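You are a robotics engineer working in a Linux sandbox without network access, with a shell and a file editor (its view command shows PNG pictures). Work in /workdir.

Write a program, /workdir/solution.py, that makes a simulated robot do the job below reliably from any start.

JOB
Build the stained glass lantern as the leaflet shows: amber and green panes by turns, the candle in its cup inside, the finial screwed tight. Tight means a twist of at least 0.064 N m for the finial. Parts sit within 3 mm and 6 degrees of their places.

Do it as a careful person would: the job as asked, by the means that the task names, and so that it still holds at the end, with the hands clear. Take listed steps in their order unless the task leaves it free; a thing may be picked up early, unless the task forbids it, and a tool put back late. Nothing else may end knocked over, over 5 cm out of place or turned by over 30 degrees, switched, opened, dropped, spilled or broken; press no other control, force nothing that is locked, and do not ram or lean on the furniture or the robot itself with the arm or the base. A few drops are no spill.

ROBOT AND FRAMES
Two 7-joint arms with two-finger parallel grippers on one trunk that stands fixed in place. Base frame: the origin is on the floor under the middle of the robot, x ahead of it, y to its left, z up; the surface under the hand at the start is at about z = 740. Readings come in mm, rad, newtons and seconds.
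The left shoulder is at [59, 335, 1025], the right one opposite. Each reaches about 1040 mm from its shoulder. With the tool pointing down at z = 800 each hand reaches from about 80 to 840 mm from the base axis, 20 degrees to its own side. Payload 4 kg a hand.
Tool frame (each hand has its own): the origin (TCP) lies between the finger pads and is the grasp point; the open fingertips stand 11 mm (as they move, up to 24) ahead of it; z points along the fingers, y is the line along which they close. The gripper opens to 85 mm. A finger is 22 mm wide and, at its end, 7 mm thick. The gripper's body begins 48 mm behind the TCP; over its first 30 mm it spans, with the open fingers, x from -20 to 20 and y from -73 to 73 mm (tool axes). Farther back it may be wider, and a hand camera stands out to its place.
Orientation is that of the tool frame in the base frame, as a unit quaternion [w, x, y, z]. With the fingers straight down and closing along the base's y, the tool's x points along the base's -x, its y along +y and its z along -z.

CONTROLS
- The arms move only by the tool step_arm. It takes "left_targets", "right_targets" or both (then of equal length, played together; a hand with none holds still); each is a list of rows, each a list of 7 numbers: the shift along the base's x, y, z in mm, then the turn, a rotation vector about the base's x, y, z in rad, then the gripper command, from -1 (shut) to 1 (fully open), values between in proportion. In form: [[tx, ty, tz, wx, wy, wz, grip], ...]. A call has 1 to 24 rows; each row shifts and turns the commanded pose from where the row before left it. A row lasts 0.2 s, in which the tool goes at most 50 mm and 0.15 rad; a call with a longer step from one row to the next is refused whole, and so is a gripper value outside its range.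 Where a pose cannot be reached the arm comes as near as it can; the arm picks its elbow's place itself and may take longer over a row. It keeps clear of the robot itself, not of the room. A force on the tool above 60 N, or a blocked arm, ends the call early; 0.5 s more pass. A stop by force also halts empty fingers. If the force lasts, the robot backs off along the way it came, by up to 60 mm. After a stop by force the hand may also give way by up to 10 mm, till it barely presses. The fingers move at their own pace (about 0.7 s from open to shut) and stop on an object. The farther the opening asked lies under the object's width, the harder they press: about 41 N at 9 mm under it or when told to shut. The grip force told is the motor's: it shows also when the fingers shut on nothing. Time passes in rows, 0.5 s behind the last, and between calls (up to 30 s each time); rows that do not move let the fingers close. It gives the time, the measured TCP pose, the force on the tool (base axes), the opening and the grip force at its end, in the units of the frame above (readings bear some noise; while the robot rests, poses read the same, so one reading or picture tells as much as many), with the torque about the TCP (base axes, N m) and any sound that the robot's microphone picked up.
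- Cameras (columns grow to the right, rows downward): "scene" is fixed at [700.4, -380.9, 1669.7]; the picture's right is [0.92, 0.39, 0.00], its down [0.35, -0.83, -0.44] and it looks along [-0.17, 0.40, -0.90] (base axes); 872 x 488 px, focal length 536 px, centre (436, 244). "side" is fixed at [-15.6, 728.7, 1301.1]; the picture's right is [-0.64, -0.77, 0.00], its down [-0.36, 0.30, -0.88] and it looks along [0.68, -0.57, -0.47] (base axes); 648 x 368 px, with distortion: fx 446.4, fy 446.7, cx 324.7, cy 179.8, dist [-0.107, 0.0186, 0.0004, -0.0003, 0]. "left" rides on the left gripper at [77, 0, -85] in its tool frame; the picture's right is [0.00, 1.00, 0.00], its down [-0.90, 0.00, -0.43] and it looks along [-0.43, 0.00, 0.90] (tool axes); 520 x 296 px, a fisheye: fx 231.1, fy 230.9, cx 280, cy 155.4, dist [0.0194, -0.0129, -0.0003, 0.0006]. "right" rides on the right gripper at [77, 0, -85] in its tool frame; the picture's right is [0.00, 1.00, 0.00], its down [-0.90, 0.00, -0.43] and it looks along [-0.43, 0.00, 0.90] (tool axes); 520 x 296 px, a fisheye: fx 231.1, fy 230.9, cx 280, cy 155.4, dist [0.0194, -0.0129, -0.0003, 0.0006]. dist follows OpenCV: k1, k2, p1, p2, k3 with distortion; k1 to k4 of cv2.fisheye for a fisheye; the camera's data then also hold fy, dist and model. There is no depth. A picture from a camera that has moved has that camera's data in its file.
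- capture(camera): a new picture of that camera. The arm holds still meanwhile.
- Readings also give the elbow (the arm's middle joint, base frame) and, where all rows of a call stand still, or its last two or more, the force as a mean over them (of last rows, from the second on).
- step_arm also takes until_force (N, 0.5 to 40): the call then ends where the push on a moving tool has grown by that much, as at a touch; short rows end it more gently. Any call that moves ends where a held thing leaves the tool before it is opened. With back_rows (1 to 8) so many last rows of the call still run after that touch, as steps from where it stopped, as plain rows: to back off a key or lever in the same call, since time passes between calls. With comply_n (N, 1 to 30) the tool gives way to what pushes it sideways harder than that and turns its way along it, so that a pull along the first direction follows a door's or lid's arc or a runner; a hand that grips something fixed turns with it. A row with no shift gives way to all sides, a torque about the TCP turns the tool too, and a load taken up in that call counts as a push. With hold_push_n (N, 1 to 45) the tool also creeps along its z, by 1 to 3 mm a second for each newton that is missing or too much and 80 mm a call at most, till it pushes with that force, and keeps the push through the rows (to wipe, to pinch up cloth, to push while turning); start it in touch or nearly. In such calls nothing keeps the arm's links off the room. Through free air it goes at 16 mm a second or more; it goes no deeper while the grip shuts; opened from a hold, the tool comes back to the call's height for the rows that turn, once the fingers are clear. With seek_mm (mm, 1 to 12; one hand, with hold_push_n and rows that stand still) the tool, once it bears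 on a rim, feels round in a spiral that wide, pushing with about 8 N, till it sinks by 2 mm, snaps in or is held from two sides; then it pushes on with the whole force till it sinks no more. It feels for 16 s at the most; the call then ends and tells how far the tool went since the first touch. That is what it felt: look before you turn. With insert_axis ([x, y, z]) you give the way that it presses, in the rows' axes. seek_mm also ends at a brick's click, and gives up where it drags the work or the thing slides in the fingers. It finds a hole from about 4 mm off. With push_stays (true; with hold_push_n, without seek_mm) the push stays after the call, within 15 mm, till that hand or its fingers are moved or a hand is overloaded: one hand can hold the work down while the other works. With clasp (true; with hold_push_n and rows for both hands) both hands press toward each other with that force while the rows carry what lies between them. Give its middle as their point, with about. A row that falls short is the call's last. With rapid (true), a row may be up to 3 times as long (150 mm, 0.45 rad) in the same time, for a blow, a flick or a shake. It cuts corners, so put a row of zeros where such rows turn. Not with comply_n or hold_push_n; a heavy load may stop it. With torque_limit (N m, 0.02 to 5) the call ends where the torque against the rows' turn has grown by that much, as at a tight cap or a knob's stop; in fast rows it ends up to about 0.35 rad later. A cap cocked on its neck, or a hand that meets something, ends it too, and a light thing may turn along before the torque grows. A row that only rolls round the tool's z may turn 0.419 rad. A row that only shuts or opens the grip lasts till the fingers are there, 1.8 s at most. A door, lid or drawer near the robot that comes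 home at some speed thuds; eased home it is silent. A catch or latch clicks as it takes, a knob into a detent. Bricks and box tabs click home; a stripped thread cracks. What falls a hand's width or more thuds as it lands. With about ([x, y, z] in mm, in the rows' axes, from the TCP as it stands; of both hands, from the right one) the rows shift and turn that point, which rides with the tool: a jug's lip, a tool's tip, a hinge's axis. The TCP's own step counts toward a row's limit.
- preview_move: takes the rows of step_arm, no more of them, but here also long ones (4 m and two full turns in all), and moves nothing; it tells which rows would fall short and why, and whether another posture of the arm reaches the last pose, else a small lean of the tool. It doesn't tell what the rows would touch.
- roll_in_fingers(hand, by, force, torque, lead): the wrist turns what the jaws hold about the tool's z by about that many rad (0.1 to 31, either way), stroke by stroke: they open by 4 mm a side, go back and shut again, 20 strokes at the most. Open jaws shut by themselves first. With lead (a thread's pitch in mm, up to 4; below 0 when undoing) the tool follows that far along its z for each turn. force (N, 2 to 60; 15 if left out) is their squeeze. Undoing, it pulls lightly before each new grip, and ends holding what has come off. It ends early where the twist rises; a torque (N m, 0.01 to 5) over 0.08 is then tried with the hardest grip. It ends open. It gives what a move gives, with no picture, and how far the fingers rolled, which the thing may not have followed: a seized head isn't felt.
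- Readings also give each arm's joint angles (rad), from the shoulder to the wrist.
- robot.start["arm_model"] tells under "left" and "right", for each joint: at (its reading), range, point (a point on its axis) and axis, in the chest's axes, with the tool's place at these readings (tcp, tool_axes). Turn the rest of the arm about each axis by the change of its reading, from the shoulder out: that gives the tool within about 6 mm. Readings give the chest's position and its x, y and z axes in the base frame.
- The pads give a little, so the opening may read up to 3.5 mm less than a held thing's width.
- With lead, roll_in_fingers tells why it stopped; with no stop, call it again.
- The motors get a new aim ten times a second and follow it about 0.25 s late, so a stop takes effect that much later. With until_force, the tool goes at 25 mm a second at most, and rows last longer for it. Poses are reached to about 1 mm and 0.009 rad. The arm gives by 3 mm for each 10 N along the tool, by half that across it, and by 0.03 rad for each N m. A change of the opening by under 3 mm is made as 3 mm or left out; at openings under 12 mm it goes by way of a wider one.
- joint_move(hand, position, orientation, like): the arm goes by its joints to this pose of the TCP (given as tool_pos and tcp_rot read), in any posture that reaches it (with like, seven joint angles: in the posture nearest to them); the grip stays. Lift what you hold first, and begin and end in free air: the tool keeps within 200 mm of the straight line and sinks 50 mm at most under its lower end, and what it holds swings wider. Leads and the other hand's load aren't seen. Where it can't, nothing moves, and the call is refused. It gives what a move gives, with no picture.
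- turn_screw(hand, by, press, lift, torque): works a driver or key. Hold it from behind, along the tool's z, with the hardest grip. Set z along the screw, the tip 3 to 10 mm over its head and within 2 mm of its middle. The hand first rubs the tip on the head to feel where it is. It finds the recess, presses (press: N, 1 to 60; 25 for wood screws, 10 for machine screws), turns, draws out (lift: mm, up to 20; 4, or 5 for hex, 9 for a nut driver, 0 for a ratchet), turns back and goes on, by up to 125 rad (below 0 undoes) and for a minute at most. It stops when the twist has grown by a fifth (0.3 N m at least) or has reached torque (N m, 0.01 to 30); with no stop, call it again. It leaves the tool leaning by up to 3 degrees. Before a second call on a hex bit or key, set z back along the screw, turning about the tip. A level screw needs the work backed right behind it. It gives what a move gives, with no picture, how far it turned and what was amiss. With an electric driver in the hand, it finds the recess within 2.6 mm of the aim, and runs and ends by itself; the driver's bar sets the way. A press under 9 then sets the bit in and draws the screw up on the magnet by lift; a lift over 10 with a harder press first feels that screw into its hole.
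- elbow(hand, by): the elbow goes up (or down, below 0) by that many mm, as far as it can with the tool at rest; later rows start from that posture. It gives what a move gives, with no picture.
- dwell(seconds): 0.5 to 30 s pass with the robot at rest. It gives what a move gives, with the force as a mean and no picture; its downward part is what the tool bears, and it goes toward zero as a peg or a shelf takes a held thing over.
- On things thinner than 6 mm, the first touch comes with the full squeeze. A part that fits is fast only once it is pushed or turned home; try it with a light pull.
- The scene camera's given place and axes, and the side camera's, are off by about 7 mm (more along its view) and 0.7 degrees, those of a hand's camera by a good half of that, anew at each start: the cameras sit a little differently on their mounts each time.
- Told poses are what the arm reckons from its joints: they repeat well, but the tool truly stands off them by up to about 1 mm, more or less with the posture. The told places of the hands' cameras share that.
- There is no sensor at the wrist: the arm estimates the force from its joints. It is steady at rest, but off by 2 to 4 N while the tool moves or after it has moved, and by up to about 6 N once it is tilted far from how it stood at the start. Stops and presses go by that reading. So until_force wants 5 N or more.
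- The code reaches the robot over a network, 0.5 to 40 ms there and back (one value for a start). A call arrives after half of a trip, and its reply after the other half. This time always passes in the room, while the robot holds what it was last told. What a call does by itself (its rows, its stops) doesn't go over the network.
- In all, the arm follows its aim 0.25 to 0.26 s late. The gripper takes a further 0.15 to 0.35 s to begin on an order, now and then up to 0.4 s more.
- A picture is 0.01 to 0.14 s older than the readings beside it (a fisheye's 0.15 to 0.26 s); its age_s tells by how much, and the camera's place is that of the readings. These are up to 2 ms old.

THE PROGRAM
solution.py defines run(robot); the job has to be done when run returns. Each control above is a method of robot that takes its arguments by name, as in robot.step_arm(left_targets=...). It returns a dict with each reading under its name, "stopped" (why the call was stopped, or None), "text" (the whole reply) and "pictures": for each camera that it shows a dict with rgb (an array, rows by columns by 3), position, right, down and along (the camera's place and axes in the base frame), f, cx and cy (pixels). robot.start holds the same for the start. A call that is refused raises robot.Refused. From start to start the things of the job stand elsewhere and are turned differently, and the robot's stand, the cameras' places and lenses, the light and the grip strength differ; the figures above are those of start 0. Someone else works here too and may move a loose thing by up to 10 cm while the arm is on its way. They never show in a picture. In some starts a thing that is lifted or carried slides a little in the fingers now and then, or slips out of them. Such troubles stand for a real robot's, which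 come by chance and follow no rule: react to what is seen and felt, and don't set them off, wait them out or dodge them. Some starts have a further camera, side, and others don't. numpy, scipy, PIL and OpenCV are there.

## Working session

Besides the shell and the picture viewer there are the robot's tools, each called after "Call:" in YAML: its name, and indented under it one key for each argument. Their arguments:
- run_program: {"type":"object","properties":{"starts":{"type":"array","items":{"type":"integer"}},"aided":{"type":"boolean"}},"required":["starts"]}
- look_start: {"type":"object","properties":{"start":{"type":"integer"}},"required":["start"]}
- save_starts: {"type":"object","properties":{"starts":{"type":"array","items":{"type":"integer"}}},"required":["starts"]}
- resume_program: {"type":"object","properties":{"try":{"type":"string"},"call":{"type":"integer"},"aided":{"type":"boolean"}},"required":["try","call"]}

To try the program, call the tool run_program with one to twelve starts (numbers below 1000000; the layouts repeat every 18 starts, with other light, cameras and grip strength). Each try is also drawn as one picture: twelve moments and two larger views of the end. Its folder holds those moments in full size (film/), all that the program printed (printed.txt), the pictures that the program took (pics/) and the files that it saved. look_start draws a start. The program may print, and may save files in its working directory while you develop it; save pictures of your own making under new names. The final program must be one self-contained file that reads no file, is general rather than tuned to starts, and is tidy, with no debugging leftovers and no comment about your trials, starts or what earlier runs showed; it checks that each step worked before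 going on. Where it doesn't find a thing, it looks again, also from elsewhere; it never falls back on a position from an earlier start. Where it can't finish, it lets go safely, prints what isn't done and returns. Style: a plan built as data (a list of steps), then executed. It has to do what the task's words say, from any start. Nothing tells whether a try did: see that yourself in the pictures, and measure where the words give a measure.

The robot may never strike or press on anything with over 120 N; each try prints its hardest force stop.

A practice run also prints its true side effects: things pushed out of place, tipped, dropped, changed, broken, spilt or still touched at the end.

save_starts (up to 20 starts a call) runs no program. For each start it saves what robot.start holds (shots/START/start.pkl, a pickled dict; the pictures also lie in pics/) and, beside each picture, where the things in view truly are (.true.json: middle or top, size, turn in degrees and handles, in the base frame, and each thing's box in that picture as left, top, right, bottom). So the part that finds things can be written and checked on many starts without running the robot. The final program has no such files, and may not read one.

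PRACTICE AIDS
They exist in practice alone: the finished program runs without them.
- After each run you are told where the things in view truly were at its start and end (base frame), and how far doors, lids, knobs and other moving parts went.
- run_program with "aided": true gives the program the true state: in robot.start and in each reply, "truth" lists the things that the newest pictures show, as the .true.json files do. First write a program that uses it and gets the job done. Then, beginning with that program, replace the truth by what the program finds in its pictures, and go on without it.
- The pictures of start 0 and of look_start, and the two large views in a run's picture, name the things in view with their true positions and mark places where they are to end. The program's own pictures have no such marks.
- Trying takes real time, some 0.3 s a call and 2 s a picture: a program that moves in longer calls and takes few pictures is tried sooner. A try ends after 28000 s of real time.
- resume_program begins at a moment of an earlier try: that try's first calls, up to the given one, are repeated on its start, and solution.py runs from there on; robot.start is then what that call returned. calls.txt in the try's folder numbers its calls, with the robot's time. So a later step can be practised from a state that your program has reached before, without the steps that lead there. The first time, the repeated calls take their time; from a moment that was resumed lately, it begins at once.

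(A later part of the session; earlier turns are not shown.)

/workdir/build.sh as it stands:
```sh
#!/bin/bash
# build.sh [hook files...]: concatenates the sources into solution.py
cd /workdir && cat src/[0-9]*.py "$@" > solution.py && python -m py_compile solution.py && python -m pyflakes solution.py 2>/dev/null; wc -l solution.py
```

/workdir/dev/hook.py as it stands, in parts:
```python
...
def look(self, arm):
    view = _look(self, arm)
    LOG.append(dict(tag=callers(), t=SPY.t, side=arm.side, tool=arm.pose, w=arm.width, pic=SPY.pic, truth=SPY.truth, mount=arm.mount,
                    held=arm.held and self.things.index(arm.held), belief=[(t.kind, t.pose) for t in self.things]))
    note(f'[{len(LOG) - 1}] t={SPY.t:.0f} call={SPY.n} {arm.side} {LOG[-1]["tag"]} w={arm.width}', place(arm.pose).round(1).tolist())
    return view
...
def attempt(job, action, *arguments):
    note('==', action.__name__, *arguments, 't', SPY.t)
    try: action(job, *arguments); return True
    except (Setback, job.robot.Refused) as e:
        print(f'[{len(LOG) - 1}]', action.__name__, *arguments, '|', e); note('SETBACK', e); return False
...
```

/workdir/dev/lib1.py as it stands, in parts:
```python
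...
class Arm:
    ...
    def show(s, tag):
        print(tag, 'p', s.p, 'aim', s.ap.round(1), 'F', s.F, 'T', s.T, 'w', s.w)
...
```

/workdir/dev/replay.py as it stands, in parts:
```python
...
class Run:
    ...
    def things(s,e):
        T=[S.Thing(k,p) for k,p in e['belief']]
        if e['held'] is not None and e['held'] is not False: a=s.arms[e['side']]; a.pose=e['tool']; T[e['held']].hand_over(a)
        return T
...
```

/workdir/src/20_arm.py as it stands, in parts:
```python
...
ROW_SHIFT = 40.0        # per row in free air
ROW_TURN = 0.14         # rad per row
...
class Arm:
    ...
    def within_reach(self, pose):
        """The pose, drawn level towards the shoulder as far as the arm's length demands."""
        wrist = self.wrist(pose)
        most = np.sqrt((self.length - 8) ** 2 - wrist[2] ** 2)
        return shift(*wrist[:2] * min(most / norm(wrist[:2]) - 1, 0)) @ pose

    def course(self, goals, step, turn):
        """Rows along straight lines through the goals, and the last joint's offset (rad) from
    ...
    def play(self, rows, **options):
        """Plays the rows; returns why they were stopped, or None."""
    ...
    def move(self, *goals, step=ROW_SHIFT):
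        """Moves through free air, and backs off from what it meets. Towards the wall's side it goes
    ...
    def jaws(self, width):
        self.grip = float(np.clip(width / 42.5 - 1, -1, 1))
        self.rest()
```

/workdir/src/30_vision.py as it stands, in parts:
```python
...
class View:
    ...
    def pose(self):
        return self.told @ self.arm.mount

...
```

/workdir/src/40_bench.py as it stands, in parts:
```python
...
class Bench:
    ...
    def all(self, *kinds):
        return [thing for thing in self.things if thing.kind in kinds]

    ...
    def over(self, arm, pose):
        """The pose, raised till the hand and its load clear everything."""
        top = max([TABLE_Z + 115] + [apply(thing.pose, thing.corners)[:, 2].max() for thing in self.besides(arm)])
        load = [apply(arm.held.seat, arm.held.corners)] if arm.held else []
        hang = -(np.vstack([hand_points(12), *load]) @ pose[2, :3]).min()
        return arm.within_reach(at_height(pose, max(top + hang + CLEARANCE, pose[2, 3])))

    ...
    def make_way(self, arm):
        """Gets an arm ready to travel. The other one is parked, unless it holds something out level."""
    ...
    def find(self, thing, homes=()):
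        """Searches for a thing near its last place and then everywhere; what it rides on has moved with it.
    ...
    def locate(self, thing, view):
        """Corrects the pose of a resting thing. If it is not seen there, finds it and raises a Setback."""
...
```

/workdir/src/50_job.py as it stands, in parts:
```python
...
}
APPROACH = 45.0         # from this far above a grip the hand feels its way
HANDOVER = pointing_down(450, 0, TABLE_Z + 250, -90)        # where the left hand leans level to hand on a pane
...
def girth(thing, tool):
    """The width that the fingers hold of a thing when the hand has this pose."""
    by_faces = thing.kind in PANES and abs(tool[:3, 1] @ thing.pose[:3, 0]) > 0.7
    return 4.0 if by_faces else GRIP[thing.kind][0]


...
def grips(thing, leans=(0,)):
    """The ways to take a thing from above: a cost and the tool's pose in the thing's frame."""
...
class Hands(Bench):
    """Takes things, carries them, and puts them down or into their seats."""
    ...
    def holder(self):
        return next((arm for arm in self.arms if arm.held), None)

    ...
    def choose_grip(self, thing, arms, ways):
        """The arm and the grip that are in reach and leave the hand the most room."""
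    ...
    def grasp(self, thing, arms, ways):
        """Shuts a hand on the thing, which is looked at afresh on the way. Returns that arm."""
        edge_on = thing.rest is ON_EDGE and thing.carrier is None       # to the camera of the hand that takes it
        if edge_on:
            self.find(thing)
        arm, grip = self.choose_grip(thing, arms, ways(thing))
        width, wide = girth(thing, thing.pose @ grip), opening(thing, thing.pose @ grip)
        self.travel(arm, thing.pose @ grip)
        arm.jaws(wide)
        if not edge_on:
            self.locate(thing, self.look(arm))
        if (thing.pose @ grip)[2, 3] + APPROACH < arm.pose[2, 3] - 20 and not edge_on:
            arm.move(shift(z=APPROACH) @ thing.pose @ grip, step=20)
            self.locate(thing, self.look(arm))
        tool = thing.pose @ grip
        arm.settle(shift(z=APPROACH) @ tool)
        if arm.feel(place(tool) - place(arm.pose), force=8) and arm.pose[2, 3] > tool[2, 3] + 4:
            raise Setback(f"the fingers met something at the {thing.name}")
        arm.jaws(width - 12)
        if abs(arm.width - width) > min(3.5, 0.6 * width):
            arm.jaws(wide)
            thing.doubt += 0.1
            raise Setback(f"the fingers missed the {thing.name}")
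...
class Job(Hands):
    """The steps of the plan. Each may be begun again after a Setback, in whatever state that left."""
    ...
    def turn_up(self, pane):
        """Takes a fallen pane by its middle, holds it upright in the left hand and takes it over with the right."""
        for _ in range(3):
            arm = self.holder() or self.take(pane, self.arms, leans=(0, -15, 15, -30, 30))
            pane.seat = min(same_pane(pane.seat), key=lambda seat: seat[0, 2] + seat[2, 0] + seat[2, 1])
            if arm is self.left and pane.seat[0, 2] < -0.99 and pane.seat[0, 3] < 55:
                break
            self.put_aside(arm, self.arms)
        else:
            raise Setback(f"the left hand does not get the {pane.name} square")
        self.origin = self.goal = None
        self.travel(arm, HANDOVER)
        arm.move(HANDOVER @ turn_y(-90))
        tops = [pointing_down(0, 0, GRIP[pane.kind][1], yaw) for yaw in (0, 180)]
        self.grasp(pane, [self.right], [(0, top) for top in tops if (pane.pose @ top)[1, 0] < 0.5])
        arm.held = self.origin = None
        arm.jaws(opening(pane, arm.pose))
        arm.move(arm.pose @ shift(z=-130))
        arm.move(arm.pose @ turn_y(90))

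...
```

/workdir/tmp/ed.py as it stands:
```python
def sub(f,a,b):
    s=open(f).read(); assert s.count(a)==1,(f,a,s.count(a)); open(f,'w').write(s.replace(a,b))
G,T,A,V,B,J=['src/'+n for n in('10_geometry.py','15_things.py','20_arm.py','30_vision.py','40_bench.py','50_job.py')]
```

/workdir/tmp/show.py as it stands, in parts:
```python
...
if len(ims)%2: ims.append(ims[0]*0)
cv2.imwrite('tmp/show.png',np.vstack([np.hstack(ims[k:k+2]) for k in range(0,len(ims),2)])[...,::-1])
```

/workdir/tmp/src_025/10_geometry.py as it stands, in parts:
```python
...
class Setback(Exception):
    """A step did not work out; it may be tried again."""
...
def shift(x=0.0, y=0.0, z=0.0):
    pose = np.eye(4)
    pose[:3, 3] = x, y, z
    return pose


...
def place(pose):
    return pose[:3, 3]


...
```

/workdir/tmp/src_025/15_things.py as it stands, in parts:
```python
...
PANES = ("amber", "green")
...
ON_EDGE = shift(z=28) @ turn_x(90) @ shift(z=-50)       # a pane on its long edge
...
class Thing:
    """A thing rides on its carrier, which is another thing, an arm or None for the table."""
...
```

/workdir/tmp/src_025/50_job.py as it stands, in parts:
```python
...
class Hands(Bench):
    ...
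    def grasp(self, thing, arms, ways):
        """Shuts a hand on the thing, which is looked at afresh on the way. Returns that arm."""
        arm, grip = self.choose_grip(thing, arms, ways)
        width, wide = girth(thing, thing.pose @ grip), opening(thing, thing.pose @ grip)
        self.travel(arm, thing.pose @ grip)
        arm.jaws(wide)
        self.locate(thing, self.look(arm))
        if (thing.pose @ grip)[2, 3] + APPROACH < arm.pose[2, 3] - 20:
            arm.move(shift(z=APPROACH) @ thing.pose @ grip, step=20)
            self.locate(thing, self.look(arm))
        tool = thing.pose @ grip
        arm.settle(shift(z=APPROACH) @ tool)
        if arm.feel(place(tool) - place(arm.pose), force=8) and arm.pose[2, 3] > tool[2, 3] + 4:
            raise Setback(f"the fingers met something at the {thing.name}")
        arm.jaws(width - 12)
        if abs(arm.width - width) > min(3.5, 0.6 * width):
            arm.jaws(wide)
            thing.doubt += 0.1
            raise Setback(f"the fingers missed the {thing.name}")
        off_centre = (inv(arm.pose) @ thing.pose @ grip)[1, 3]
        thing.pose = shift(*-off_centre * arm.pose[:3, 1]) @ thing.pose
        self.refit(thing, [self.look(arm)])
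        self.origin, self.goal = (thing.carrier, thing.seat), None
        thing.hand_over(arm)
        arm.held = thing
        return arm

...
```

```bash
cd /workdir && python - <<'EOF'
import sys; sys.path.insert(0,'tmp')
from ed import *
sub(J,'''        edge_on = thing.rest is ON_EDGE and thing.carrier is None       # to the camera of the hand that takes it
        if edge_on:
            self.find(thing)
        arm, grip = self.choose_grip(thing, arms, ways(thing))
''','''        arm, grip = self.choose_grip(thing, arms, ways)
''')
sub(J,'''        if not edge_on:
            self.locate(thing, self.look(arm))
        if (thing.pose @ grip)[2, 3] + APPROACH < arm.pose[2, 3] - 20 and not edge_on:
            arm.move(shift(z=APPROACH) @ thing.pose @ grip, step=20)
            self.locate(thing, self.look(arm))
''','''        if width > PANE_THICKNESS:      # else the camera sees the pane edge-on
            self.locate(thing, self.look(arm))
            if (thing.pose @ grip)[2, 3] + APPROACH < arm.pose[2, 3] - 20:
                arm.move(shift(z=APPROACH) @ thing.pose @ grip, step=20)
                self.locate(thing, self.look(arm))
''')
sub(J,'''    return 4.0 if by_faces else''','''    return PANE_THICKNESS if by_faces else''')
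sub(J,'''APPROACH = 45.0 ''','''PANE_THICKNESS = 4.0
APPROACH = 45.0 ''')
sub(J,'''            arm = self.holder() or self.take(pane, self.arms, leans=(0, -15, 15, -30, 30))
''','''            if pane.rest is ON_EDGE and not self.holder():
                self.find(pane)
            arm = self.holder() or self.take(pane, self.arms, leans=(0, -15, 15, -30, 30))
''')
EOF
cat > dev/drop.py <<'EOF'

# ---- dev: drop experiment
import random
_insert, _take = Hands.insert, Hands.take
def let_fall(job, arm, rows, k):
    rows = rows[:k + 3]
    for r in rows[k:]: r[6] = 62 / 42.5 - 1
    arm.grip = rows[-1][6]
    arm.play(rows); arm.jaws(44)
    raise Setback('DROP')
def take(job, thing, arms, leans=(0,)):
    if thing.kind in PANES and not hasattr(thing, 'gone') and random.random() < 0.5:
        thing.gone = 1
        arm = job.grasp(thing, arms, grips(thing, leans))
        arm.move(shift(z=random.uniform(25, 135)) @ arm.pose, step=20)
        let_fall(job, arm, [[0, 0, 3, 0, 0, 0, arm.grip] for _ in range(3)], 0)
    return _take(job, thing, arms, leans)
def insert(job, arm, base, seats, deepest=0.0):
    thing = arm.held
    if thing.kind in PANES and base.kind == 'frame' and not hasattr(thing, 'gone'):
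        thing.gone = 1
        job.make_way(arm)
        to = job.over(arm, base.pose @ seats[0][1] @ inv(thing.seat))
        to = shift(*place(to) - place(arm.pose)) @ arm.pose
        rows = arm.course([arm.within_reach(to)], ROW_SHIFT, ROW_TURN)[0]
        job.goal = base, seats[0][1]
        let_fall(job, arm, rows, random.randrange(0, max(len(rows) - 1, 1)))
    return _insert(job, arm, base, seats, deepest)
Hands.insert, Hands.take = insert, take
PLAN = [p for p in PLAN if p[1] in (Job.survey, Job.fetch_frame, Job.fit_pane, Job.clear_hands)]
TRIES = 5
def carry_out(job, action, arguments, _c=carry_out):
    if not _c(job, action, arguments):
        print('FAILED', arguments); attempt(job, Job.put_down)
        for t in job.all(*PANES):
            if t.carrier is None: job.things.remove(t); o = Thing(t.kind, t.pose); o.kind = 'cup'; job.things.append(o)
    return True
EOF
./build.sh dev/hook.py dev/drop.py
```

```text
1645 solution.py
```

Call:
run_program:
  starts: [1008,1010,1012,1014,1020,1022]
  aided: true

```text
start 1008: the program ran to its end; ended at 981 s after 680 calls; force stops 0; side effects: ln amber was dropped, not set down; ln amber was dropped, not set down; ln amber was dropped, not set down; picture: runs/031_start1008/film.png
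truly, at the start (base frame, mm): lantern frame middle [646.0, 88.0, 797.0], turned 85.0 degrees; candle cup middle [494.0, 74.0, 752.0], turned -109.0 degrees; lantern candle middle [682.0, -71.0, 761.0], turned -141.0 degrees; amber pane middle [589.0, 280.0, 798.0], turned -105.0 degrees; amber pane middle [636.0, 267.0, 798.0], turned -105.0 degrees; amber pane middle [682.0, 255.0, 798.0], turned -105.0 degrees; green pane middle [563.0, -201.0, 798.0], turned -117.0 degrees; green pane middle [606.0, -224.0, 798.0], turned -117.0 degrees; green pane middle [648.0, -246.0, 798.0], turned -117.0 degrees; lantern roof middle [519.0, 448.0, 778.0], turned 81.0 degrees; finial middle [725.0, -253.0, 752.0], turned 68.0 degrees; pane rack middle [604.0, -223.0, 754.0], turned -117.0 degrees; pane rack middle [634.0, 268.0, 754.0], turned -105.0 degrees
truly, at the end (base frame, mm): lantern frame middle [530.0, -44.0, 797.0], turned 81.0 degrees; candle cup middle [494.0, 74.0, 752.0], turned -109.0 degrees; lantern candle middle [682.0, -71.0, 761.0], turned -141.0 degrees; amber pane middle [566.0, 0.0, 804.0], turned -39.0 degrees; amber pane middle [575.0, 188.0, 768.0], turned -133.0 degrees; amber pane middle [550.0, -96.0, 804.0], turned -159.0 degrees; green pane middle [511.0, -39.0, 813.0], turned -128.0 degrees; green pane middle [494.0, -87.0, 804.0], turned 141.0 degrees; green pane middle [585.0, -53.0, 804.0], turned -99.0 degrees; lantern roof middle [519.0, 448.0, 778.0], turned 81.0 degrees; finial middle [725.0, -253.0, 752.0], turned 68.0 degrees; pane rack middle [604.0, -223.0, 754.0], turned -118.0 degrees; pane rack middle [634.0, 269.0, 754.0], turned -106.0 degrees
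[9] fetch_frame | something slipped out of the left hand
[15] fit_pane amber 0 | DROP
[22] fit_pane amber 0 | something slipped out of the left hand
[32] fit_pane amber 2 | DROP
[46] fit_pane amber 2 | the amber pane is not found
[59] fit_pane amber 2 | the amber pane is not found
[72] fit_pane amber 2 | the amber pane is not found
[77] fit_pane amber 2 | the amber pane was not seen where it was expected
FAILED ('amber', 2)
[79] fit_pane amber 4 | DROP
[92] fit_pane green 1 | DROP
[98] fit_pane green 1 | the fingers met something at the green pane
[100] fit_pane green 1 | the fingers met something at the green pane
[102] fit_pane green 1 | the fingers met something at the green pane
[104] fit_pane green 1 | the fingers met something at the green pane
FAILED ('green', 1)
[106] fit_pane green 3 | DROP
[113] fit_pane green 5 | DROP
The lantern is built.

start 1010: the program ran to its end; ended at 766 s after 578 calls; force stops 0; side effects: none; picture: runs/031_start1010/film.png
truly, at the start (base frame, mm): lantern frame middle [574.0, -26.0, 797.0], turned 105.0 degrees; candle cup middle [411.0, 65.0, 752.0], turned -12.0 degrees; lantern candle middle [402.0, -46.0, 761.0], turned 102.0 degrees; amber pane middle [518.0, 167.0, 798.0], turned -86.0 degrees; amber pane middle [566.0, 171.0, 798.0], turned -86.0 degrees; amber pane middle [614.0, 174.0, 798.0], turned -86.0 degrees; green pane middle [605.0, -213.0, 798.0], turned -98.0 degrees; green pane middle [653.0, -219.0, 798.0], turned -98.0 degrees; green pane middle [701.0, -226.0, 798.0], turned -98.0 degrees; lantern roof middle [620.0, 385.0, 778.0], turned 158.0 degrees; finial middle [639.0, -335.0, 752.0], turned 97.0 degrees; pane rack middle [651.0, -219.0, 754.0], turned -98.0 degrees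; pane rack middle [564.0, 171.0, 754.0], turned -86.0 degrees
truly, at the end (base frame, mm): lantern frame middle [563.0, 4.0, 797.0], turned 111.0 degrees; candle cup middle [411.0, 65.0, 752.0], turned -12.0 degrees; lantern candle middle [402.0, -46.0, 761.0], turned 102.0 degrees; amber pane middle [572.0, 59.0, 804.0], turned -9.0 degrees; amber pane middle [511.0, -15.0, 804.0], turned 111.0 degrees; amber pane middle [606.0, -31.0, 804.0], turned 50.0 degrees; green pane middle [520.0, 41.0, 804.0], turned 51.0 degrees; green pane middle [553.0, -50.0, 804.0], turned 171.0 degrees; green pane middle [616.0, 25.0, 804.0], turned -69.0 degrees; lantern roof middle [620.0, 385.0, 778.0], turned 158.0 degrees; finial middle [639.0, -335.0, 752.0], turned 97.0 degrees; pane rack middle [651.0, -219.0, 754.0], turned -98.0 degrees
[9] fetch_frame | the frame was not seen where it was expected
[14] fit_pane amber 0 | DROP
[21] fit_pane amber 2 | DROP
[28] fit_pane amber 4 | DROP
[45] fit_pane green 1 | DROP
[52] fit_pane green 3 | DROP
[64] recover | the green pane is not found
[69] fit_pane green 3 | the green pane was not seen where it was expected
[86] fit_pane green 5 | DROP
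The lantern is built.

start 1012: the program ran to its end; ended at 1406 s after 826 calls; force stops 0; side effects: ln amber was dropped, not set down; ln amber was dropped, not set down; ln green was dropped, not set down; ln green was dropped, not set down; ln green was dropped, not set down; ln amber was dropped, not set down; picture: runs/031_start1012/film.png
truly, at the start (base frame, mm): lantern frame middle [604.0, 61.0, 797.0], turned 105.0 degrees; candle cup middle [420.0, 265.0, 752.0], turned -128.0 degrees; lantern candle middle [416.0, 123.0, 761.0], turned -51.0 degrees; amber pane middle [608.0, 382.0, 798.0], turned -116.0 degrees; amber pane middle [651.0, 361.0, 798.0], turned -116.0 degrees; amber pane middle [694.0, 340.0, 798.0], turned -116.0 degrees; green pane middle [477.0, -117.0, 798.0], turned -77.0 degrees; green pane middle [524.0, -106.0, 798.0], turned -77.0 degrees; green pane middle [570.0, -95.0, 798.0], turned -77.0 degrees; lantern roof middle [629.0, 555.0, 778.0], turned -79.0 degrees; finial middle [341.0, -203.0, 752.0], turned 147.0 degrees; pane rack middle [650.0, 362.0, 754.0], turned -116.0 degrees; pane rack middle [522.0, -106.0, 754.0], turned -77.0 degrees; lantern leaflet middle [868.0, 99.0, 873.0], turned -95.0 degrees
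truly, at the end (base frame, mm): lantern frame middle [530.0, 47.0, 797.0], turned 105.0 degrees; candle cup middle [420.0, 265.0, 752.0], turned -128.0 degrees; lantern candle middle [416.0, 123.0, 761.0], turned -51.0 degrees; amber pane middle [545.0, 101.0, 804.0], turned -15.0 degrees; amber pane middle [476.0, 32.0, 804.0], turned 105.0 degrees; amber pane middle [665.0, 249.0, 768.0], turned 65.0 degrees; green pane middle [491.0, 86.0, 804.0], turned -135.0 degrees; green pane middle [453.0, -28.0, 747.0], turned 39.0 degrees; green pane middle [584.0, 62.0, 804.0], turned 105.0 degrees; lantern roof middle [629.0, 555.0, 778.0], turned -79.0 degrees; finial middle [341.0, -203.0, 752.0], turned 147.0 degrees; pane rack middle [522.0, -107.0, 754.0], turned -76.0 degrees; pane rack middle [650.0, 362.0, 754.0], turned -116.0 degrees
[12] fit_pane amber 0 | DROP
[25] fit_pane amber 2 | DROP
[32] fit_pane amber 2 | something slipped out of the left hand
[45] fit_pane amber 4 | DROP
[57] recover | the amber pane is not found
[62] fit_pane amber 4 | the amber pane was not seen where it was expected
[74] fit_pane amber 4 | the amber pane is not found
[86] fit_pane amber 4 | the amber pane is not found
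[98] fit_pane amber 4 | the amber pane is not found
FAILED ('amber', 4)
[100] fit_pane green 1 | DROP
[113] fit_pane green 3 | DROP
[124] fit_pane green 3 | something slipped out of the left hand
[128] fit_pane green 3 | no hand can get at the green pane
[128] fit_pane green 3 | no hand can get at the green pane
[128] fit_pane green 3 | no hand can get at the green pane
FAILED ('green', 3)
[130] fit_pane green 5 | DROP
[142] recover | the green pane is not found
[147] fit_pane green 5 | the green pane was not seen where it was expected
The lantern is built.

start 1014: the program ran to its end; ended at 518 s after 472 calls; force stops 0; side effects: ln green was dropped, not set down; ln amber was dropped, not set down; ln green was dropped, not set down; picture: runs/031_start1014/film.png
truly, at the start (base frame, mm): lantern frame middle [628.0, 48.0, 797.0], turned -71.0 degrees; candle cup middle [445.0, 167.0, 752.0], turned 46.0 degrees; lantern candle middle [431.0, 0.0, 761.0], turned -62.0 degrees; amber pane middle [579.0, 219.0, 798.0], turned -76.0 degrees; amber pane middle [626.0, 231.0, 798.0], turned -76.0 degrees; amber pane middle [672.0, 243.0, 798.0], turned -76.0 degrees; green pane middle [605.0, -201.0, 798.0], turned -96.0 degrees; green pane middle [653.0, -206.0, 798.0], turned -96.0 degrees; green pane middle [701.0, -211.0, 798.0], turned -96.0 degrees; lantern roof middle [625.0, 384.0, 778.0], turned -88.0 degrees; finial middle [383.0, -220.0, 752.0], turned 38.0 degrees; pane rack middle [624.0, 231.0, 754.0], turned -76.0 degrees; pane rack middle [651.0, -206.0, 754.0], turned -96.0 degrees; lantern leaflet middle [872.0, 38.0, 873.0], turned -86.0 degrees
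truly, at the end (base frame, mm): lantern frame middle [566.0, -7.0, 797.0], turned -76.0 degrees; candle cup middle [445.0, 167.0, 752.0], turned 46.0 degrees; lantern candle middle [395.0, 38.0, 759.0], turned 61.0 degrees; amber pane middle [619.0, 92.0, 742.0], turned 83.0 degrees; amber pane middle [512.0, -21.0, 804.0], turned -76.0 degrees; amber pane middle [606.0, -46.0, 804.0], turned 44.0 degrees; green pane middle [448.0, 26.0, 742.0], turned -7.0 degrees; green pane middle [656.0, -192.0, 804.0], turned -94.0 degrees; green pane middle [701.0, -211.0, 798.0], turned -96.0 degrees; lantern roof middle [625.0, 384.0, 778.0], turned -88.0 degrees; finial middle [383.0, -220.0, 752.0], turned 38.0 degrees; pane rack middle [651.0, -206.0, 754.0], turned -96.0 degrees; pane rack middle [623.0, 231.0, 754.0], turned -76.0 degrees
[12] fit_pane amber 0 | DROP
[16] fit_pane amber 0 | no hand can get at the amber pane
[16] fit_pane amber 0 | no hand can get at the amber pane
[16] fit_pane amber 0 | no hand can get at the amber pane
[16] fit_pane amber 0 | no hand can get at the amber pane
FAILED ('amber', 0)
[18] fit_pane amber 2 | DROP
[25] fit_pane amber 4 | DROP
[32] fit_pane green 1 | DROP
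[43] fit_pane green 1 | something slipped out of the left hand
[49] fit_pane green 1 | the fingers met something at the green pane
[51] fit_pane green 1 | the fingers met something at the green pane
[53] fit_pane green 1 | the fingers met something at the green pane
FAILED ('green', 1)
[55] fit_pane green 3 | DROP
[59] fit_pane green 3 | the green pane was not seen where it was expected
[62] fit_pane green 3 | the green pane was not seen where it was expected
[63] fit_pane green 3 | the fingers met something at the green pane
[64] fit_pane green 3 | the fingers met something at the green pane
FAILED ('green', 3)
[65] fit_pane green 5 | the fingers met something at the green pane
[66] fit_pane green 5 | the fingers met something at the green pane
[67] fit_pane green 5 | the fingers met something at the green pane
[68] fit_pane green 5 | the fingers met something at the green pane
[69] fit_pane green 5 | the fingers met something at the green pane
FAILED ('green', 5)
The lantern is built.

start 1020: the program ran to its end; ended at 683 s after 557 calls; force stops 0; side effects: ln amber was dropped, not set down; ln green was dropped, not set down; ln green was dropped, not set down; picture: runs/031_start1020/film.png
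truly, at the start (base frame, mm): lantern frame middle [614.0, 42.0, 797.0], turned -89.0 degrees; candle cup middle [585.0, 211.0, 752.0], turned -161.0 degrees; lantern candle middle [437.0, -53.0, 761.0], turned 178.0 degrees; amber pane middle [521.0, 319.0, 798.0], turned -87.0 degrees; amber pane middle [569.0, 322.0, 798.0], turned -87.0 degrees; amber pane middle [617.0, 324.0, 798.0], turned -87.0 degrees; green pane middle [457.0, -192.0, 798.0], turned -98.0 degrees; green pane middle [504.0, -199.0, 798.0], turned -98.0 degrees; green pane middle [552.0, -206.0, 798.0], turned -98.0 degrees; lantern roof middle [725.0, 532.0, 778.0], turned -83.0 degrees; finial middle [636.0, -305.0, 752.0], turned 97.0 degrees; pane rack middle [567.0, 321.0, 754.0], turned -87.0 degrees; pane rack middle [503.0, -198.0, 754.0], turned -98.0 degrees
truly, at the end (base frame, mm): lantern frame middle [561.0, -4.0, 797.0], turned -91.0 degrees; candle cup middle [586.0, 211.0, 752.0], turned -161.0 degrees; lantern candle middle [437.0, -53.0, 761.0], turned 178.0 degrees; amber pane middle [590.0, 44.0, 804.0], turned 149.0 degrees; amber pane middle [505.0, -2.0, 804.0], turned -91.0 degrees; amber pane middle [588.0, -52.0, 804.0], turned -151.0 degrees; green pane middle [475.0, -120.0, 757.0], turned 56.0 degrees; green pane middle [533.0, -52.0, 804.0], turned 149.0 degrees; green pane middle [616.0, -4.0, 804.0], turned -91.0 degrees; lantern roof middle [725.0, 532.0, 778.0], turned -83.0 degrees; finial middle [636.0, -305.0, 752.0], turned 97.0 degrees; pane rack middle [502.0, -199.0, 754.0], turned -98.0 degrees; pane rack middle [565.0, 321.0, 754.0], turned -87.0 degrees
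[12] fit_pane amber 0 | DROP
[19] fit_pane amber 2 | DROP
[26] fit_pane amber 4 | DROP
[43] fit_pane green 1 | DROP
[49] fit_pane green 1 | the fingers missed the green pane
[51] fit_pane green 1 | the fingers met something at the green pane
[53] fit_pane green 1 | the fingers met something at the green pane
[55] fit_pane green 1 | the fingers met something at the green pane
FAILED ('green', 1)
[57] fit_pane green 3 | DROP
[64] fit_pane green 5 | something slipped out of the right hand
[71] fit_pane green 5 | something slipped out of the right hand
The lantern is built.

start 1022: the program ran to its end; ended at 799 s after 577 calls; force stops 0; side effects: none; picture: runs/031_start1022/film.png
truly, at the start (base frame, mm): lantern frame middle [623.0, 101.0, 797.0], turned -48.0 degrees; candle cup middle [381.0, 183.0, 752.0], turned 2.0 degrees; lantern candle middle [384.0, 40.0, 761.0], turned -80.0 degrees; amber pane middle [586.0, 309.0, 798.0], turned -93.0 degrees; amber pane middle [634.0, 306.0, 798.0], turned -93.0 degrees; amber pane middle [682.0, 303.0, 798.0], turned -93.0 degrees; green pane middle [459.0, -109.0, 798.0], turned -123.0 degrees; green pane middle [499.0, -135.0, 798.0], turned -123.0 degrees; green pane middle [539.0, -160.0, 798.0], turned -123.0 degrees; lantern roof middle [472.0, 570.0, 778.0], turned -153.0 degrees; finial middle [618.0, -276.0, 752.0], turned 153.0 degrees; pane rack middle [632.0, 306.0, 754.0], turned -93.0 degrees; pane rack middle [498.0, -134.0, 754.0], turned -123.0 degrees; lantern leaflet middle [855.0, 10.0, 873.0], turned -88.0 degrees
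truly, at the end (base frame, mm): lantern frame middle [565.0, 14.0, 797.0], turned -62.0 degrees; candle cup middle [381.0, 183.0, 752.0], turned 2.0 degrees; lantern candle middle [384.0, 40.0, 761.0], turned -80.0 degrees; amber pane middle [615.0, 41.0, 804.0], turned -62.0 degrees; amber pane middle [518.0, 45.0, 804.0], turned -122.0 degrees; amber pane middle [681.0, 289.0, 805.0], turned -94.0 degrees; green pane middle [637.0, 91.0, 747.0], turned -124.0 degrees; green pane middle [516.0, -12.0, 804.0], turned 118.0 degrees; green pane middle [613.0, -15.0, 804.0], turned -122.0 degrees; lantern roof middle [472.0, 570.0, 778.0], turned -153.0 degrees; finial middle [618.0, -276.0, 752.0], turned 153.0 degrees; pane rack middle [498.0, -133.0, 754.0], turned -123.0 degrees; pane rack middle [632.0, 306.0, 754.0], turned -94.0 degrees
[16] fit_pane amber 0 | DROP
[23] fit_pane amber 2 | DROP
[37] fit_pane amber 4 | DROP
[54] fit_pane amber 4 | the amber pane is not found
[67] fit_pane amber 4 | the amber pane is not found
[68] fit_pane amber 4 | the fingers met something at the amber pane
[69] fit_pane amber 4 | the fingers met something at the amber pane
FAILED ('amber', 4)
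[71] fit_pane green 1 | DROP
[77] fit_pane green 1 | the fingers missed the green pane
[79] fit_pane green 1 | the fingers missed the green pane
[81] fit_pane green 1 | the fingers met something at the green pane
[81] fit_pane green 1 | no hand can get at the green pane
FAILED ('green', 1)
[83] fit_pane green 3 | DROP
[90] fit_pane green 5 | DROP
[96] fit_pane green 5 | the green pane was not seen where it was expected
The lantern is built.
```

```bash
cd /workdir && f(){ sed -n "/^\[$2\]/,/^\[$3\]/p" runs/031_start$1/notes.txt | grep -v "fit frame\|elbow\|in_seat FAIL\|in_slot FAIL\|== recover" | cut -c1-190; echo ----; }; f 1008 33 47; f 1012 46 63
```

```text
[33] t=268 call=218 left views_of<find<track_down<recover w=68.0 [528.6, 66.9, 1010.5]
   fit amber in_slot OK [0.44, 0.46, 0.24] moved [-0.0, 0.0, 0.0] err [-43.5, 12.2, -0.1] tilt 2/4.3
== fit_pane amber 2 t 268.8
[34] t=276 call=224 left grasp<take<take<pick w=72.0 [641.9, 267.4, 904.4]
   fit rack on_table OK [0.99] moved [-0.8, 1.8, -0.0] err [0.4, 0.4, -0.0] tilt 0/0.0
[35] t=277 call=226 left views_of<find<track_down<locate w=72.0 [641.9, 267.4, 904.4]
[36] t=286 call=230 left look_from<views_of<find<track_down w=72.0 [606.6, 186.3, 999.3]
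[37] t=290 call=233 left look_from<views_of<find<track_down w=72.0 [674.8, 264.9, 1000.7]
[38] t=294 call=236 left look_from<views_of<find<track_down w=72.0 [625.1, 354.4, 999.0]
   fit amber on_table FAIL [0.57] moved [0.0, 0.0, 0.0] err [-44.3, 13.9, -8.0] tilt 2/0.0
   fit amber anyhow FAIL [0.1, 0.23, 0.21, 0.26] moved [0.0, 0.0, 0.0] err [-44.3, 13.9, -8.0] tilt 2/0.0
[39] t=305 call=240 right look_from<find<track_down<locate w=64.0 [560.1, -100.2, 1040.4]
   fit amber on_table FAIL [0.11, 0.0, 0.0, 0.25, 0.46, 0.29, 0.11, 0.16, 0.53, 0.0, 0.33, 0.27, 0.3, 0.24, 0.38] moved [0.0, 0.0, 0.0] err [-44.3, 13.9, -8.0] tilt 2/0.0
   fit amber anyhow FAIL [0.1, 0.32, 0.36, 0.31] moved [0.0, 0.0, 0.0] err [-44.3, 13.9, -8.0] tilt 2/0.0
[40] t=315 call=246 right look_from<find<track_down<locate w=64.0 [560.1, -330.9, 1039.7]
   fit amber on_table FAIL [0.11, 0.0, 0.0, 0.25, 0.46, 0.29, 0.11, 0.16, 0.53, 0.0, 0.33, 0.27, 0.3, 0.24, 0.38] moved [0.0, 0.0, 0.0] err [-44.3, 13.9, -8.0] tilt 2/0.0
   fit amber anyhow FAIL [0.1, 0.28, 0.44, 0.44] moved [0.0, 0.0, 0.0] err [-44.3, 13.9, -8.0] tilt 2/0.0
[41] t=324 call=251 right look_from<find<track_down<locate w=64.0 [419.3, -329.6, 960.9]
   fit amber on_table FAIL [0.11, 0.0, 0.0, 0.25, 0.46, 0.27, 0.11, 0.16, 0.42, 0.53, 0.65, 0.54, 0.0, 0.57, 0.49] moved [0.0, 0.0, 0.0] err [-44.3, 13.9, -8.0] tilt 2/0.0
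   fit amber anyhow FAIL [0.1, 0.3, 0.3, 0.41] moved [0.0, 0.0, 0.0] err [-44.3, 13.9, -8.0] tilt 2/0.0
[42] t=336 call=257 right look_from<find<track_down<locate w=64.0 [519.5, -199.6, 940.8]
   fit amber on_table FAIL [0.11, 0.0, 0.0, 0.25, 0.46, 0.11, 0.16, 0.0, 0.0, 0.57, 0.53, 0.5, 0.38, 0.42, 0.51] moved [0.0, 0.0, 0.0] err [-44.3, 13.9, -8.0] tilt 2/0.0
   fit amber anyhow FAIL [0.1, 0.37, 0.29, 0.41] moved [0.0, 0.0, 0.0] err [-44.3, 13.9, -8.0] tilt 2/0.0
[43] t=347 call=261 left look_from<find<track_down<locate w=72.0 [559.8, 120.1, 1039.7]
   fit amber on_table FAIL [0.0, 0.0, 0.16, 0.31, 0.0, 0.45, 0.46, 0.46, 0.17, 0.12, 0.46, 0.36, 0.47, 0.43, 0.43] moved [0.0, 0.0, 0.0] err [-44.3, 13.9, -8.0] tilt 2/0.0
   fit amber anyhow FAIL [0.08, 0.29, 0.31, 0.35] moved [0.0, 0.0, 0.0] err [-44.3, 13.9, -8.0] tilt 2/0.0
[44] t=358 call=264 left look_from<find<track_down<locate w=72.0 [580.0, 450.3, 1039.6]
   fit amber on_table FAIL [0.38, 0.11, 0.13, 0.57, 0.11, 0.25, 0.37, 0.21, 0.3, 0.46, 0.36, 0.47, 0.43, 0.35, 0.43] moved [0.0, 0.0, 0.0] err [-44.3, 13.9, -8.0] tilt 2/0.0
   fit amber anyhow FAIL [0.1, 0.2, 0.27, 0.33] moved [0.0, 0.0, 0.0] err [-44.3, 13.9, -8.0] tilt 2/0.0
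[45] t=369 call=267 left look_from<find<track_down<locate w=72.0 [419.2, 399.2, 960.6]
   fit amber on_table FAIL [0.38, 0.11, 0.13, 0.58, 0.11, 0.25, 0.37, 0.21, 0.3, 0.46, 0.36, 0.59, 0.47, 0.43, 0.42] moved [0.0, 0.0, 0.0] err [-44.3, 13.9, -8.0] tilt 2/0.0
   fit amber anyhow FAIL [0.13, 0.31, 0.22, 0.28] moved [0.0, 0.0, 0.0] err [-44.3, 13.9, -8.0] tilt 2/0.0
[46] t=382 call=270 left look_from<find<track_down<locate w=72.0 [520.5, 249.4, 940.5]
   fit amber on_table FAIL [0.36, 0.11, 0.12, 0.56, 0.11, 0.25, 0.37, 0.21, 0.46, 0.51, 0.36, 0.47, 0.43, 0.42] moved [0.0, 0.0, 0.0] err [-44.3, 13.9, -8.0] tilt 2/0.0
   fit amber anyhow FAIL [0.12, 0.24, 0.22, 0.25] moved [0.0, 0.0, 0.0] err [-44.3, 13.9, -8.0] tilt 2/0.0
SETBACK the amber pane is not found
== fit_pane amber 2 t 391.4
[47] t=400 call=278 left grasp<take<take<pick w=72.0 [642.4, 268.9, 905.3]
----
[46] t=409 call=285 left views_of<find<track_down<recover w=68.1 [639.9, 191.4, 1010.9]
[47] t=418 call=289 left look_from<views_of<find<track_down w=68.1 [579.0, 129.6, 1000.3]
[48] t=423 call=292 left look_from<views_of<find<track_down w=68.1 [655.7, 167.8, 1000.3]
[49] t=427 call=295 left look_from<views_of<find<track_down w=68.1 [658.6, 277.2, 1000.2]
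   fit amber on_table FAIL [0.57, 0.43, 0.46, 0.43, 0.27, 0.41, 0.33, 0.42] moved [0.0, 0.0, 0.0] err [-27.5, -56.4, 22.0] tilt 90/0.0
   fit amber anyhow FAIL [0.22, 0.29, 0.28, 0.3] moved [0.0, 0.0, 0.0] err [-27.5, -56.4, 22.0] tilt 90/0.0
[50] t=440 call=299 right look_from<find<track_down<recover w=64.8 [559.2, -99.8, 1039.8]
   fit amber on_table FAIL [0.57, 0.43, 0.48, 0.26, 0.35, 0.42, 0.35, 0.31, 0.32, 0.43, 0.64, 0.29, 0.3, 0.42, 0.39] moved [0.0, 0.0, 0.0] err [-27.5, -56.4, 22.0] tilt 90/0.0
   fit amber anyhow FAIL [0.22, 0.28, 0.0, 0.0] moved [0.0, 0.0, 0.0] err [-27.5, -56.4, 22.0] tilt 90/0.0
[51] t=451 call=305 right look_from<find<track_down<recover w=64.8 [560.1, -330.4, 1039.8]
   fit amber on_table FAIL [0.57, 0.43, 0.48, 0.26, 0.35, 0.42, 0.35, 0.31, 0.32, 0.43, 0.64, 0.29, 0.3, 0.42, 0.39] moved [0.0, 0.0, 0.0] err [-27.5, -56.4, 22.0] tilt 90/0.0
   fit amber anyhow FAIL [0.22, 0.38, 0.28, 0.28] moved [0.0, 0.0, 0.0] err [-27.5, -56.4, 22.0] tilt 90/0.0
[52] t=461 call=310 right look_from<find<track_down<recover w=64.8 [419.8, -330.3, 960.2]
   fit amber on_table FAIL [0.57, 0.43, 0.48, 0.35, 0.33, 0.29, 0.43, 0.34, 0.27, 0.28, 0.42, 0.42, 0.39, 0.3] moved [0.0, 0.0, 0.0] err [-27.5, -56.4, 22.0] tilt 90/0.0
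   fit amber anyhow FAIL [0.22, 0.33, 0.25, 0.0] moved [0.0, 0.0, 0.0] err [-27.5, -56.4, 22.0] tilt 90/0.0
[53] t=474 call=316 right look_from<find<track_down<recover w=64.8 [520.3, -200.4, 940.2]
   fit amber on_table FAIL [0.57, 0.43, 0.48, 0.35, 0.33, 0.3, 0.43, 0.27, 0.4, 0.28, 0.32, 0.42, 0.39, 0.32] moved [0.0, 0.0, 0.0] err [-27.5, -56.4, 22.0] tilt 90/0.0
   fit amber anyhow FAIL [0.22, 0.0, 0.34, 0.33] moved [0.0, 0.0, 0.0] err [-27.5, -56.4, 22.0] tilt 90/0.0
[54] t=487 call=320 left look_from<find<track_down<recover w=68.1 [560.1, 120.2, 1039.9]
   fit amber on_table FAIL [0.56, 0.4, 0.45, 0.39, 0.32, 0.3, 0.38, 0.29, 0.42, 0.32, 0.34, 0.41, 0.4, 0.32, 0.46] moved [0.0, 0.0, 0.0] err [-27.5, -56.4, 22.0] tilt 90/0.0
   fit amber anyhow FAIL [0.22, 0.16, 0.14, 0.11] moved [0.0, 0.0, 0.0] err [-27.5, -56.4, 22.0] tilt 90/0.0
[55] t=499 call=323 left look_from<find<track_down<recover w=68.1 [579.3, 450.1, 1040.2]
   fit amber on_table FAIL [0.56, 0.4, 0.45, 0.39, 0.32, 0.3, 0.38, 0.29, 0.42, 0.32, 0.34, 0.41, 0.4, 0.32, 0.46] moved [0.0, 0.0, 0.0] err [-27.5, -56.4, 22.0] tilt 90/0.0
   fit amber anyhow FAIL [0.22, 0.31, 0.35, 0.31] moved [0.0, 0.0, 0.0] err [-27.5, -56.4, 22.0] tilt 90/0.0
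[56] t=512 call=326 left look_from<find<track_down<recover w=68.1 [420.6, 400.6, 960.7]
   fit amber on_table FAIL [0.44, 0.62, 0.38, 0.26, 0.29, 0.29, 0.3, 0.38, 0.35, 0.42, 0.32, 0.29, 0.35, 0.41, 0.32] moved [0.0, 0.0, 0.0] err [-27.5, -56.4, 22.0] tilt 90/0.0
   fit amber anyhow FAIL [0.22, 0.28, 0.28, 0.3] moved [0.0, 0.0, 0.0] err [-27.5, -56.4, 22.0] tilt 90/0.0
[57] t=526 call=329 left look_from<find<track_down<recover w=68.1 [519.1, 251.1, 941.3]
   fit amber on_table FAIL [0.64, 0.41, 0.35, 0.23, 0.24, 0.28, 0.3, 0.36, 0.31, 0.42, 0.35, 0.32, 0.27, 0.32, 0.39] moved [0.0, 0.0, 0.0] err [-27.5, -56.4, 22.0] tilt 90/0.0
   fit amber anyhow FAIL [0.2, 0.29, 0.32, 0.32] moved [0.0, 0.0, 0.0] err [-27.5, -56.4, 22.0] tilt 90/0.0
SETBACK the amber pane is not found
== fit_pane amber 4 t 526.5
[58] t=546 call=335 left grasp<take<take<pick w=72.2 [696.8, 337.5, 903.6]
   fit rack on_table OK [0.97] moved [-0.1, -0.2, 0.0] err [-0.4, -0.3, -0.0] tilt 0/0.0
[59] t=546 call=337 left views_of<find<track_down<locate w=72.2 [696.8, 337.5, 903.6]
[60] t=555 call=341 left look_from<views_of<find<track_down w=72.2 [673.1, 255.6, 999.7]
[61] t=559 call=344 left look_from<views_of<find<track_down w=72.2 [679.0, 338.9, 999.4]
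[62] t=564 call=347 left look_from<views_of<find<track_down w=72.2 [672.0, 423.9, 999.4]
   fit amber on_table OK [0.69, 0.26, 0.23, 0.3, 0.19, 0.23] moved [-51.8, -137.0, 28.0] err [-0.9, -1.1, 0.0] tilt 90/90.0
   fit amber anyhow FAIL [0.72, 0.0, 0.0, 0.0] moved [0.0, 0.0, 0.0] err [-0.9, -1.1, 0.0] tilt 90/90.0
SETBACK the amber pane was not seen where it was expected
== fit_pane amber 4 t 568.4
[63] t=569 call=351 left views_of<find<turn_up<pick w=72.2 [672.0, 423.8, 999.3]
----
```

```bash
cd /workdir && cat > tmp/multi.py <<'EOF'
import sys; sys.path.insert(0,'dev')
from replay import *
ims=[]; cache={}
for a in sys.argv[1:]:
    run,ids=a.split(':'); R=cache.setdefault(run,None) or Run('runs/'+run); 
    for i in ids.split(','):
        e=R.L[int(i)]; im=(255*(e['pic']['rgb']/255.)**.8).astype(np.uint8)[:260,70:470]; im=cv2.resize(im,None,fx=1.3,fy=1.3,interpolation=cv2.INTER_CUBIC)
        cv2.putText(im,run[-4:]+' '+i,(5,20),0,.6,(255,0,0),2); ims.append(im)
while len(ims)%3: ims.append(ims[0]*0)
cv2.imwrite('tmp/show.png',np.vstack([np.hstack(ims[k:k+3]) for k in range(0,len(ims),3)])[...,::-1])
EOF
python tmp/multi.py 031_start1008:35,36,96 031_start1012:48,49,127 031_start1014:15,16,58 031_start1020:46 031_start1022:40,74
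```

```text
(no output)
```

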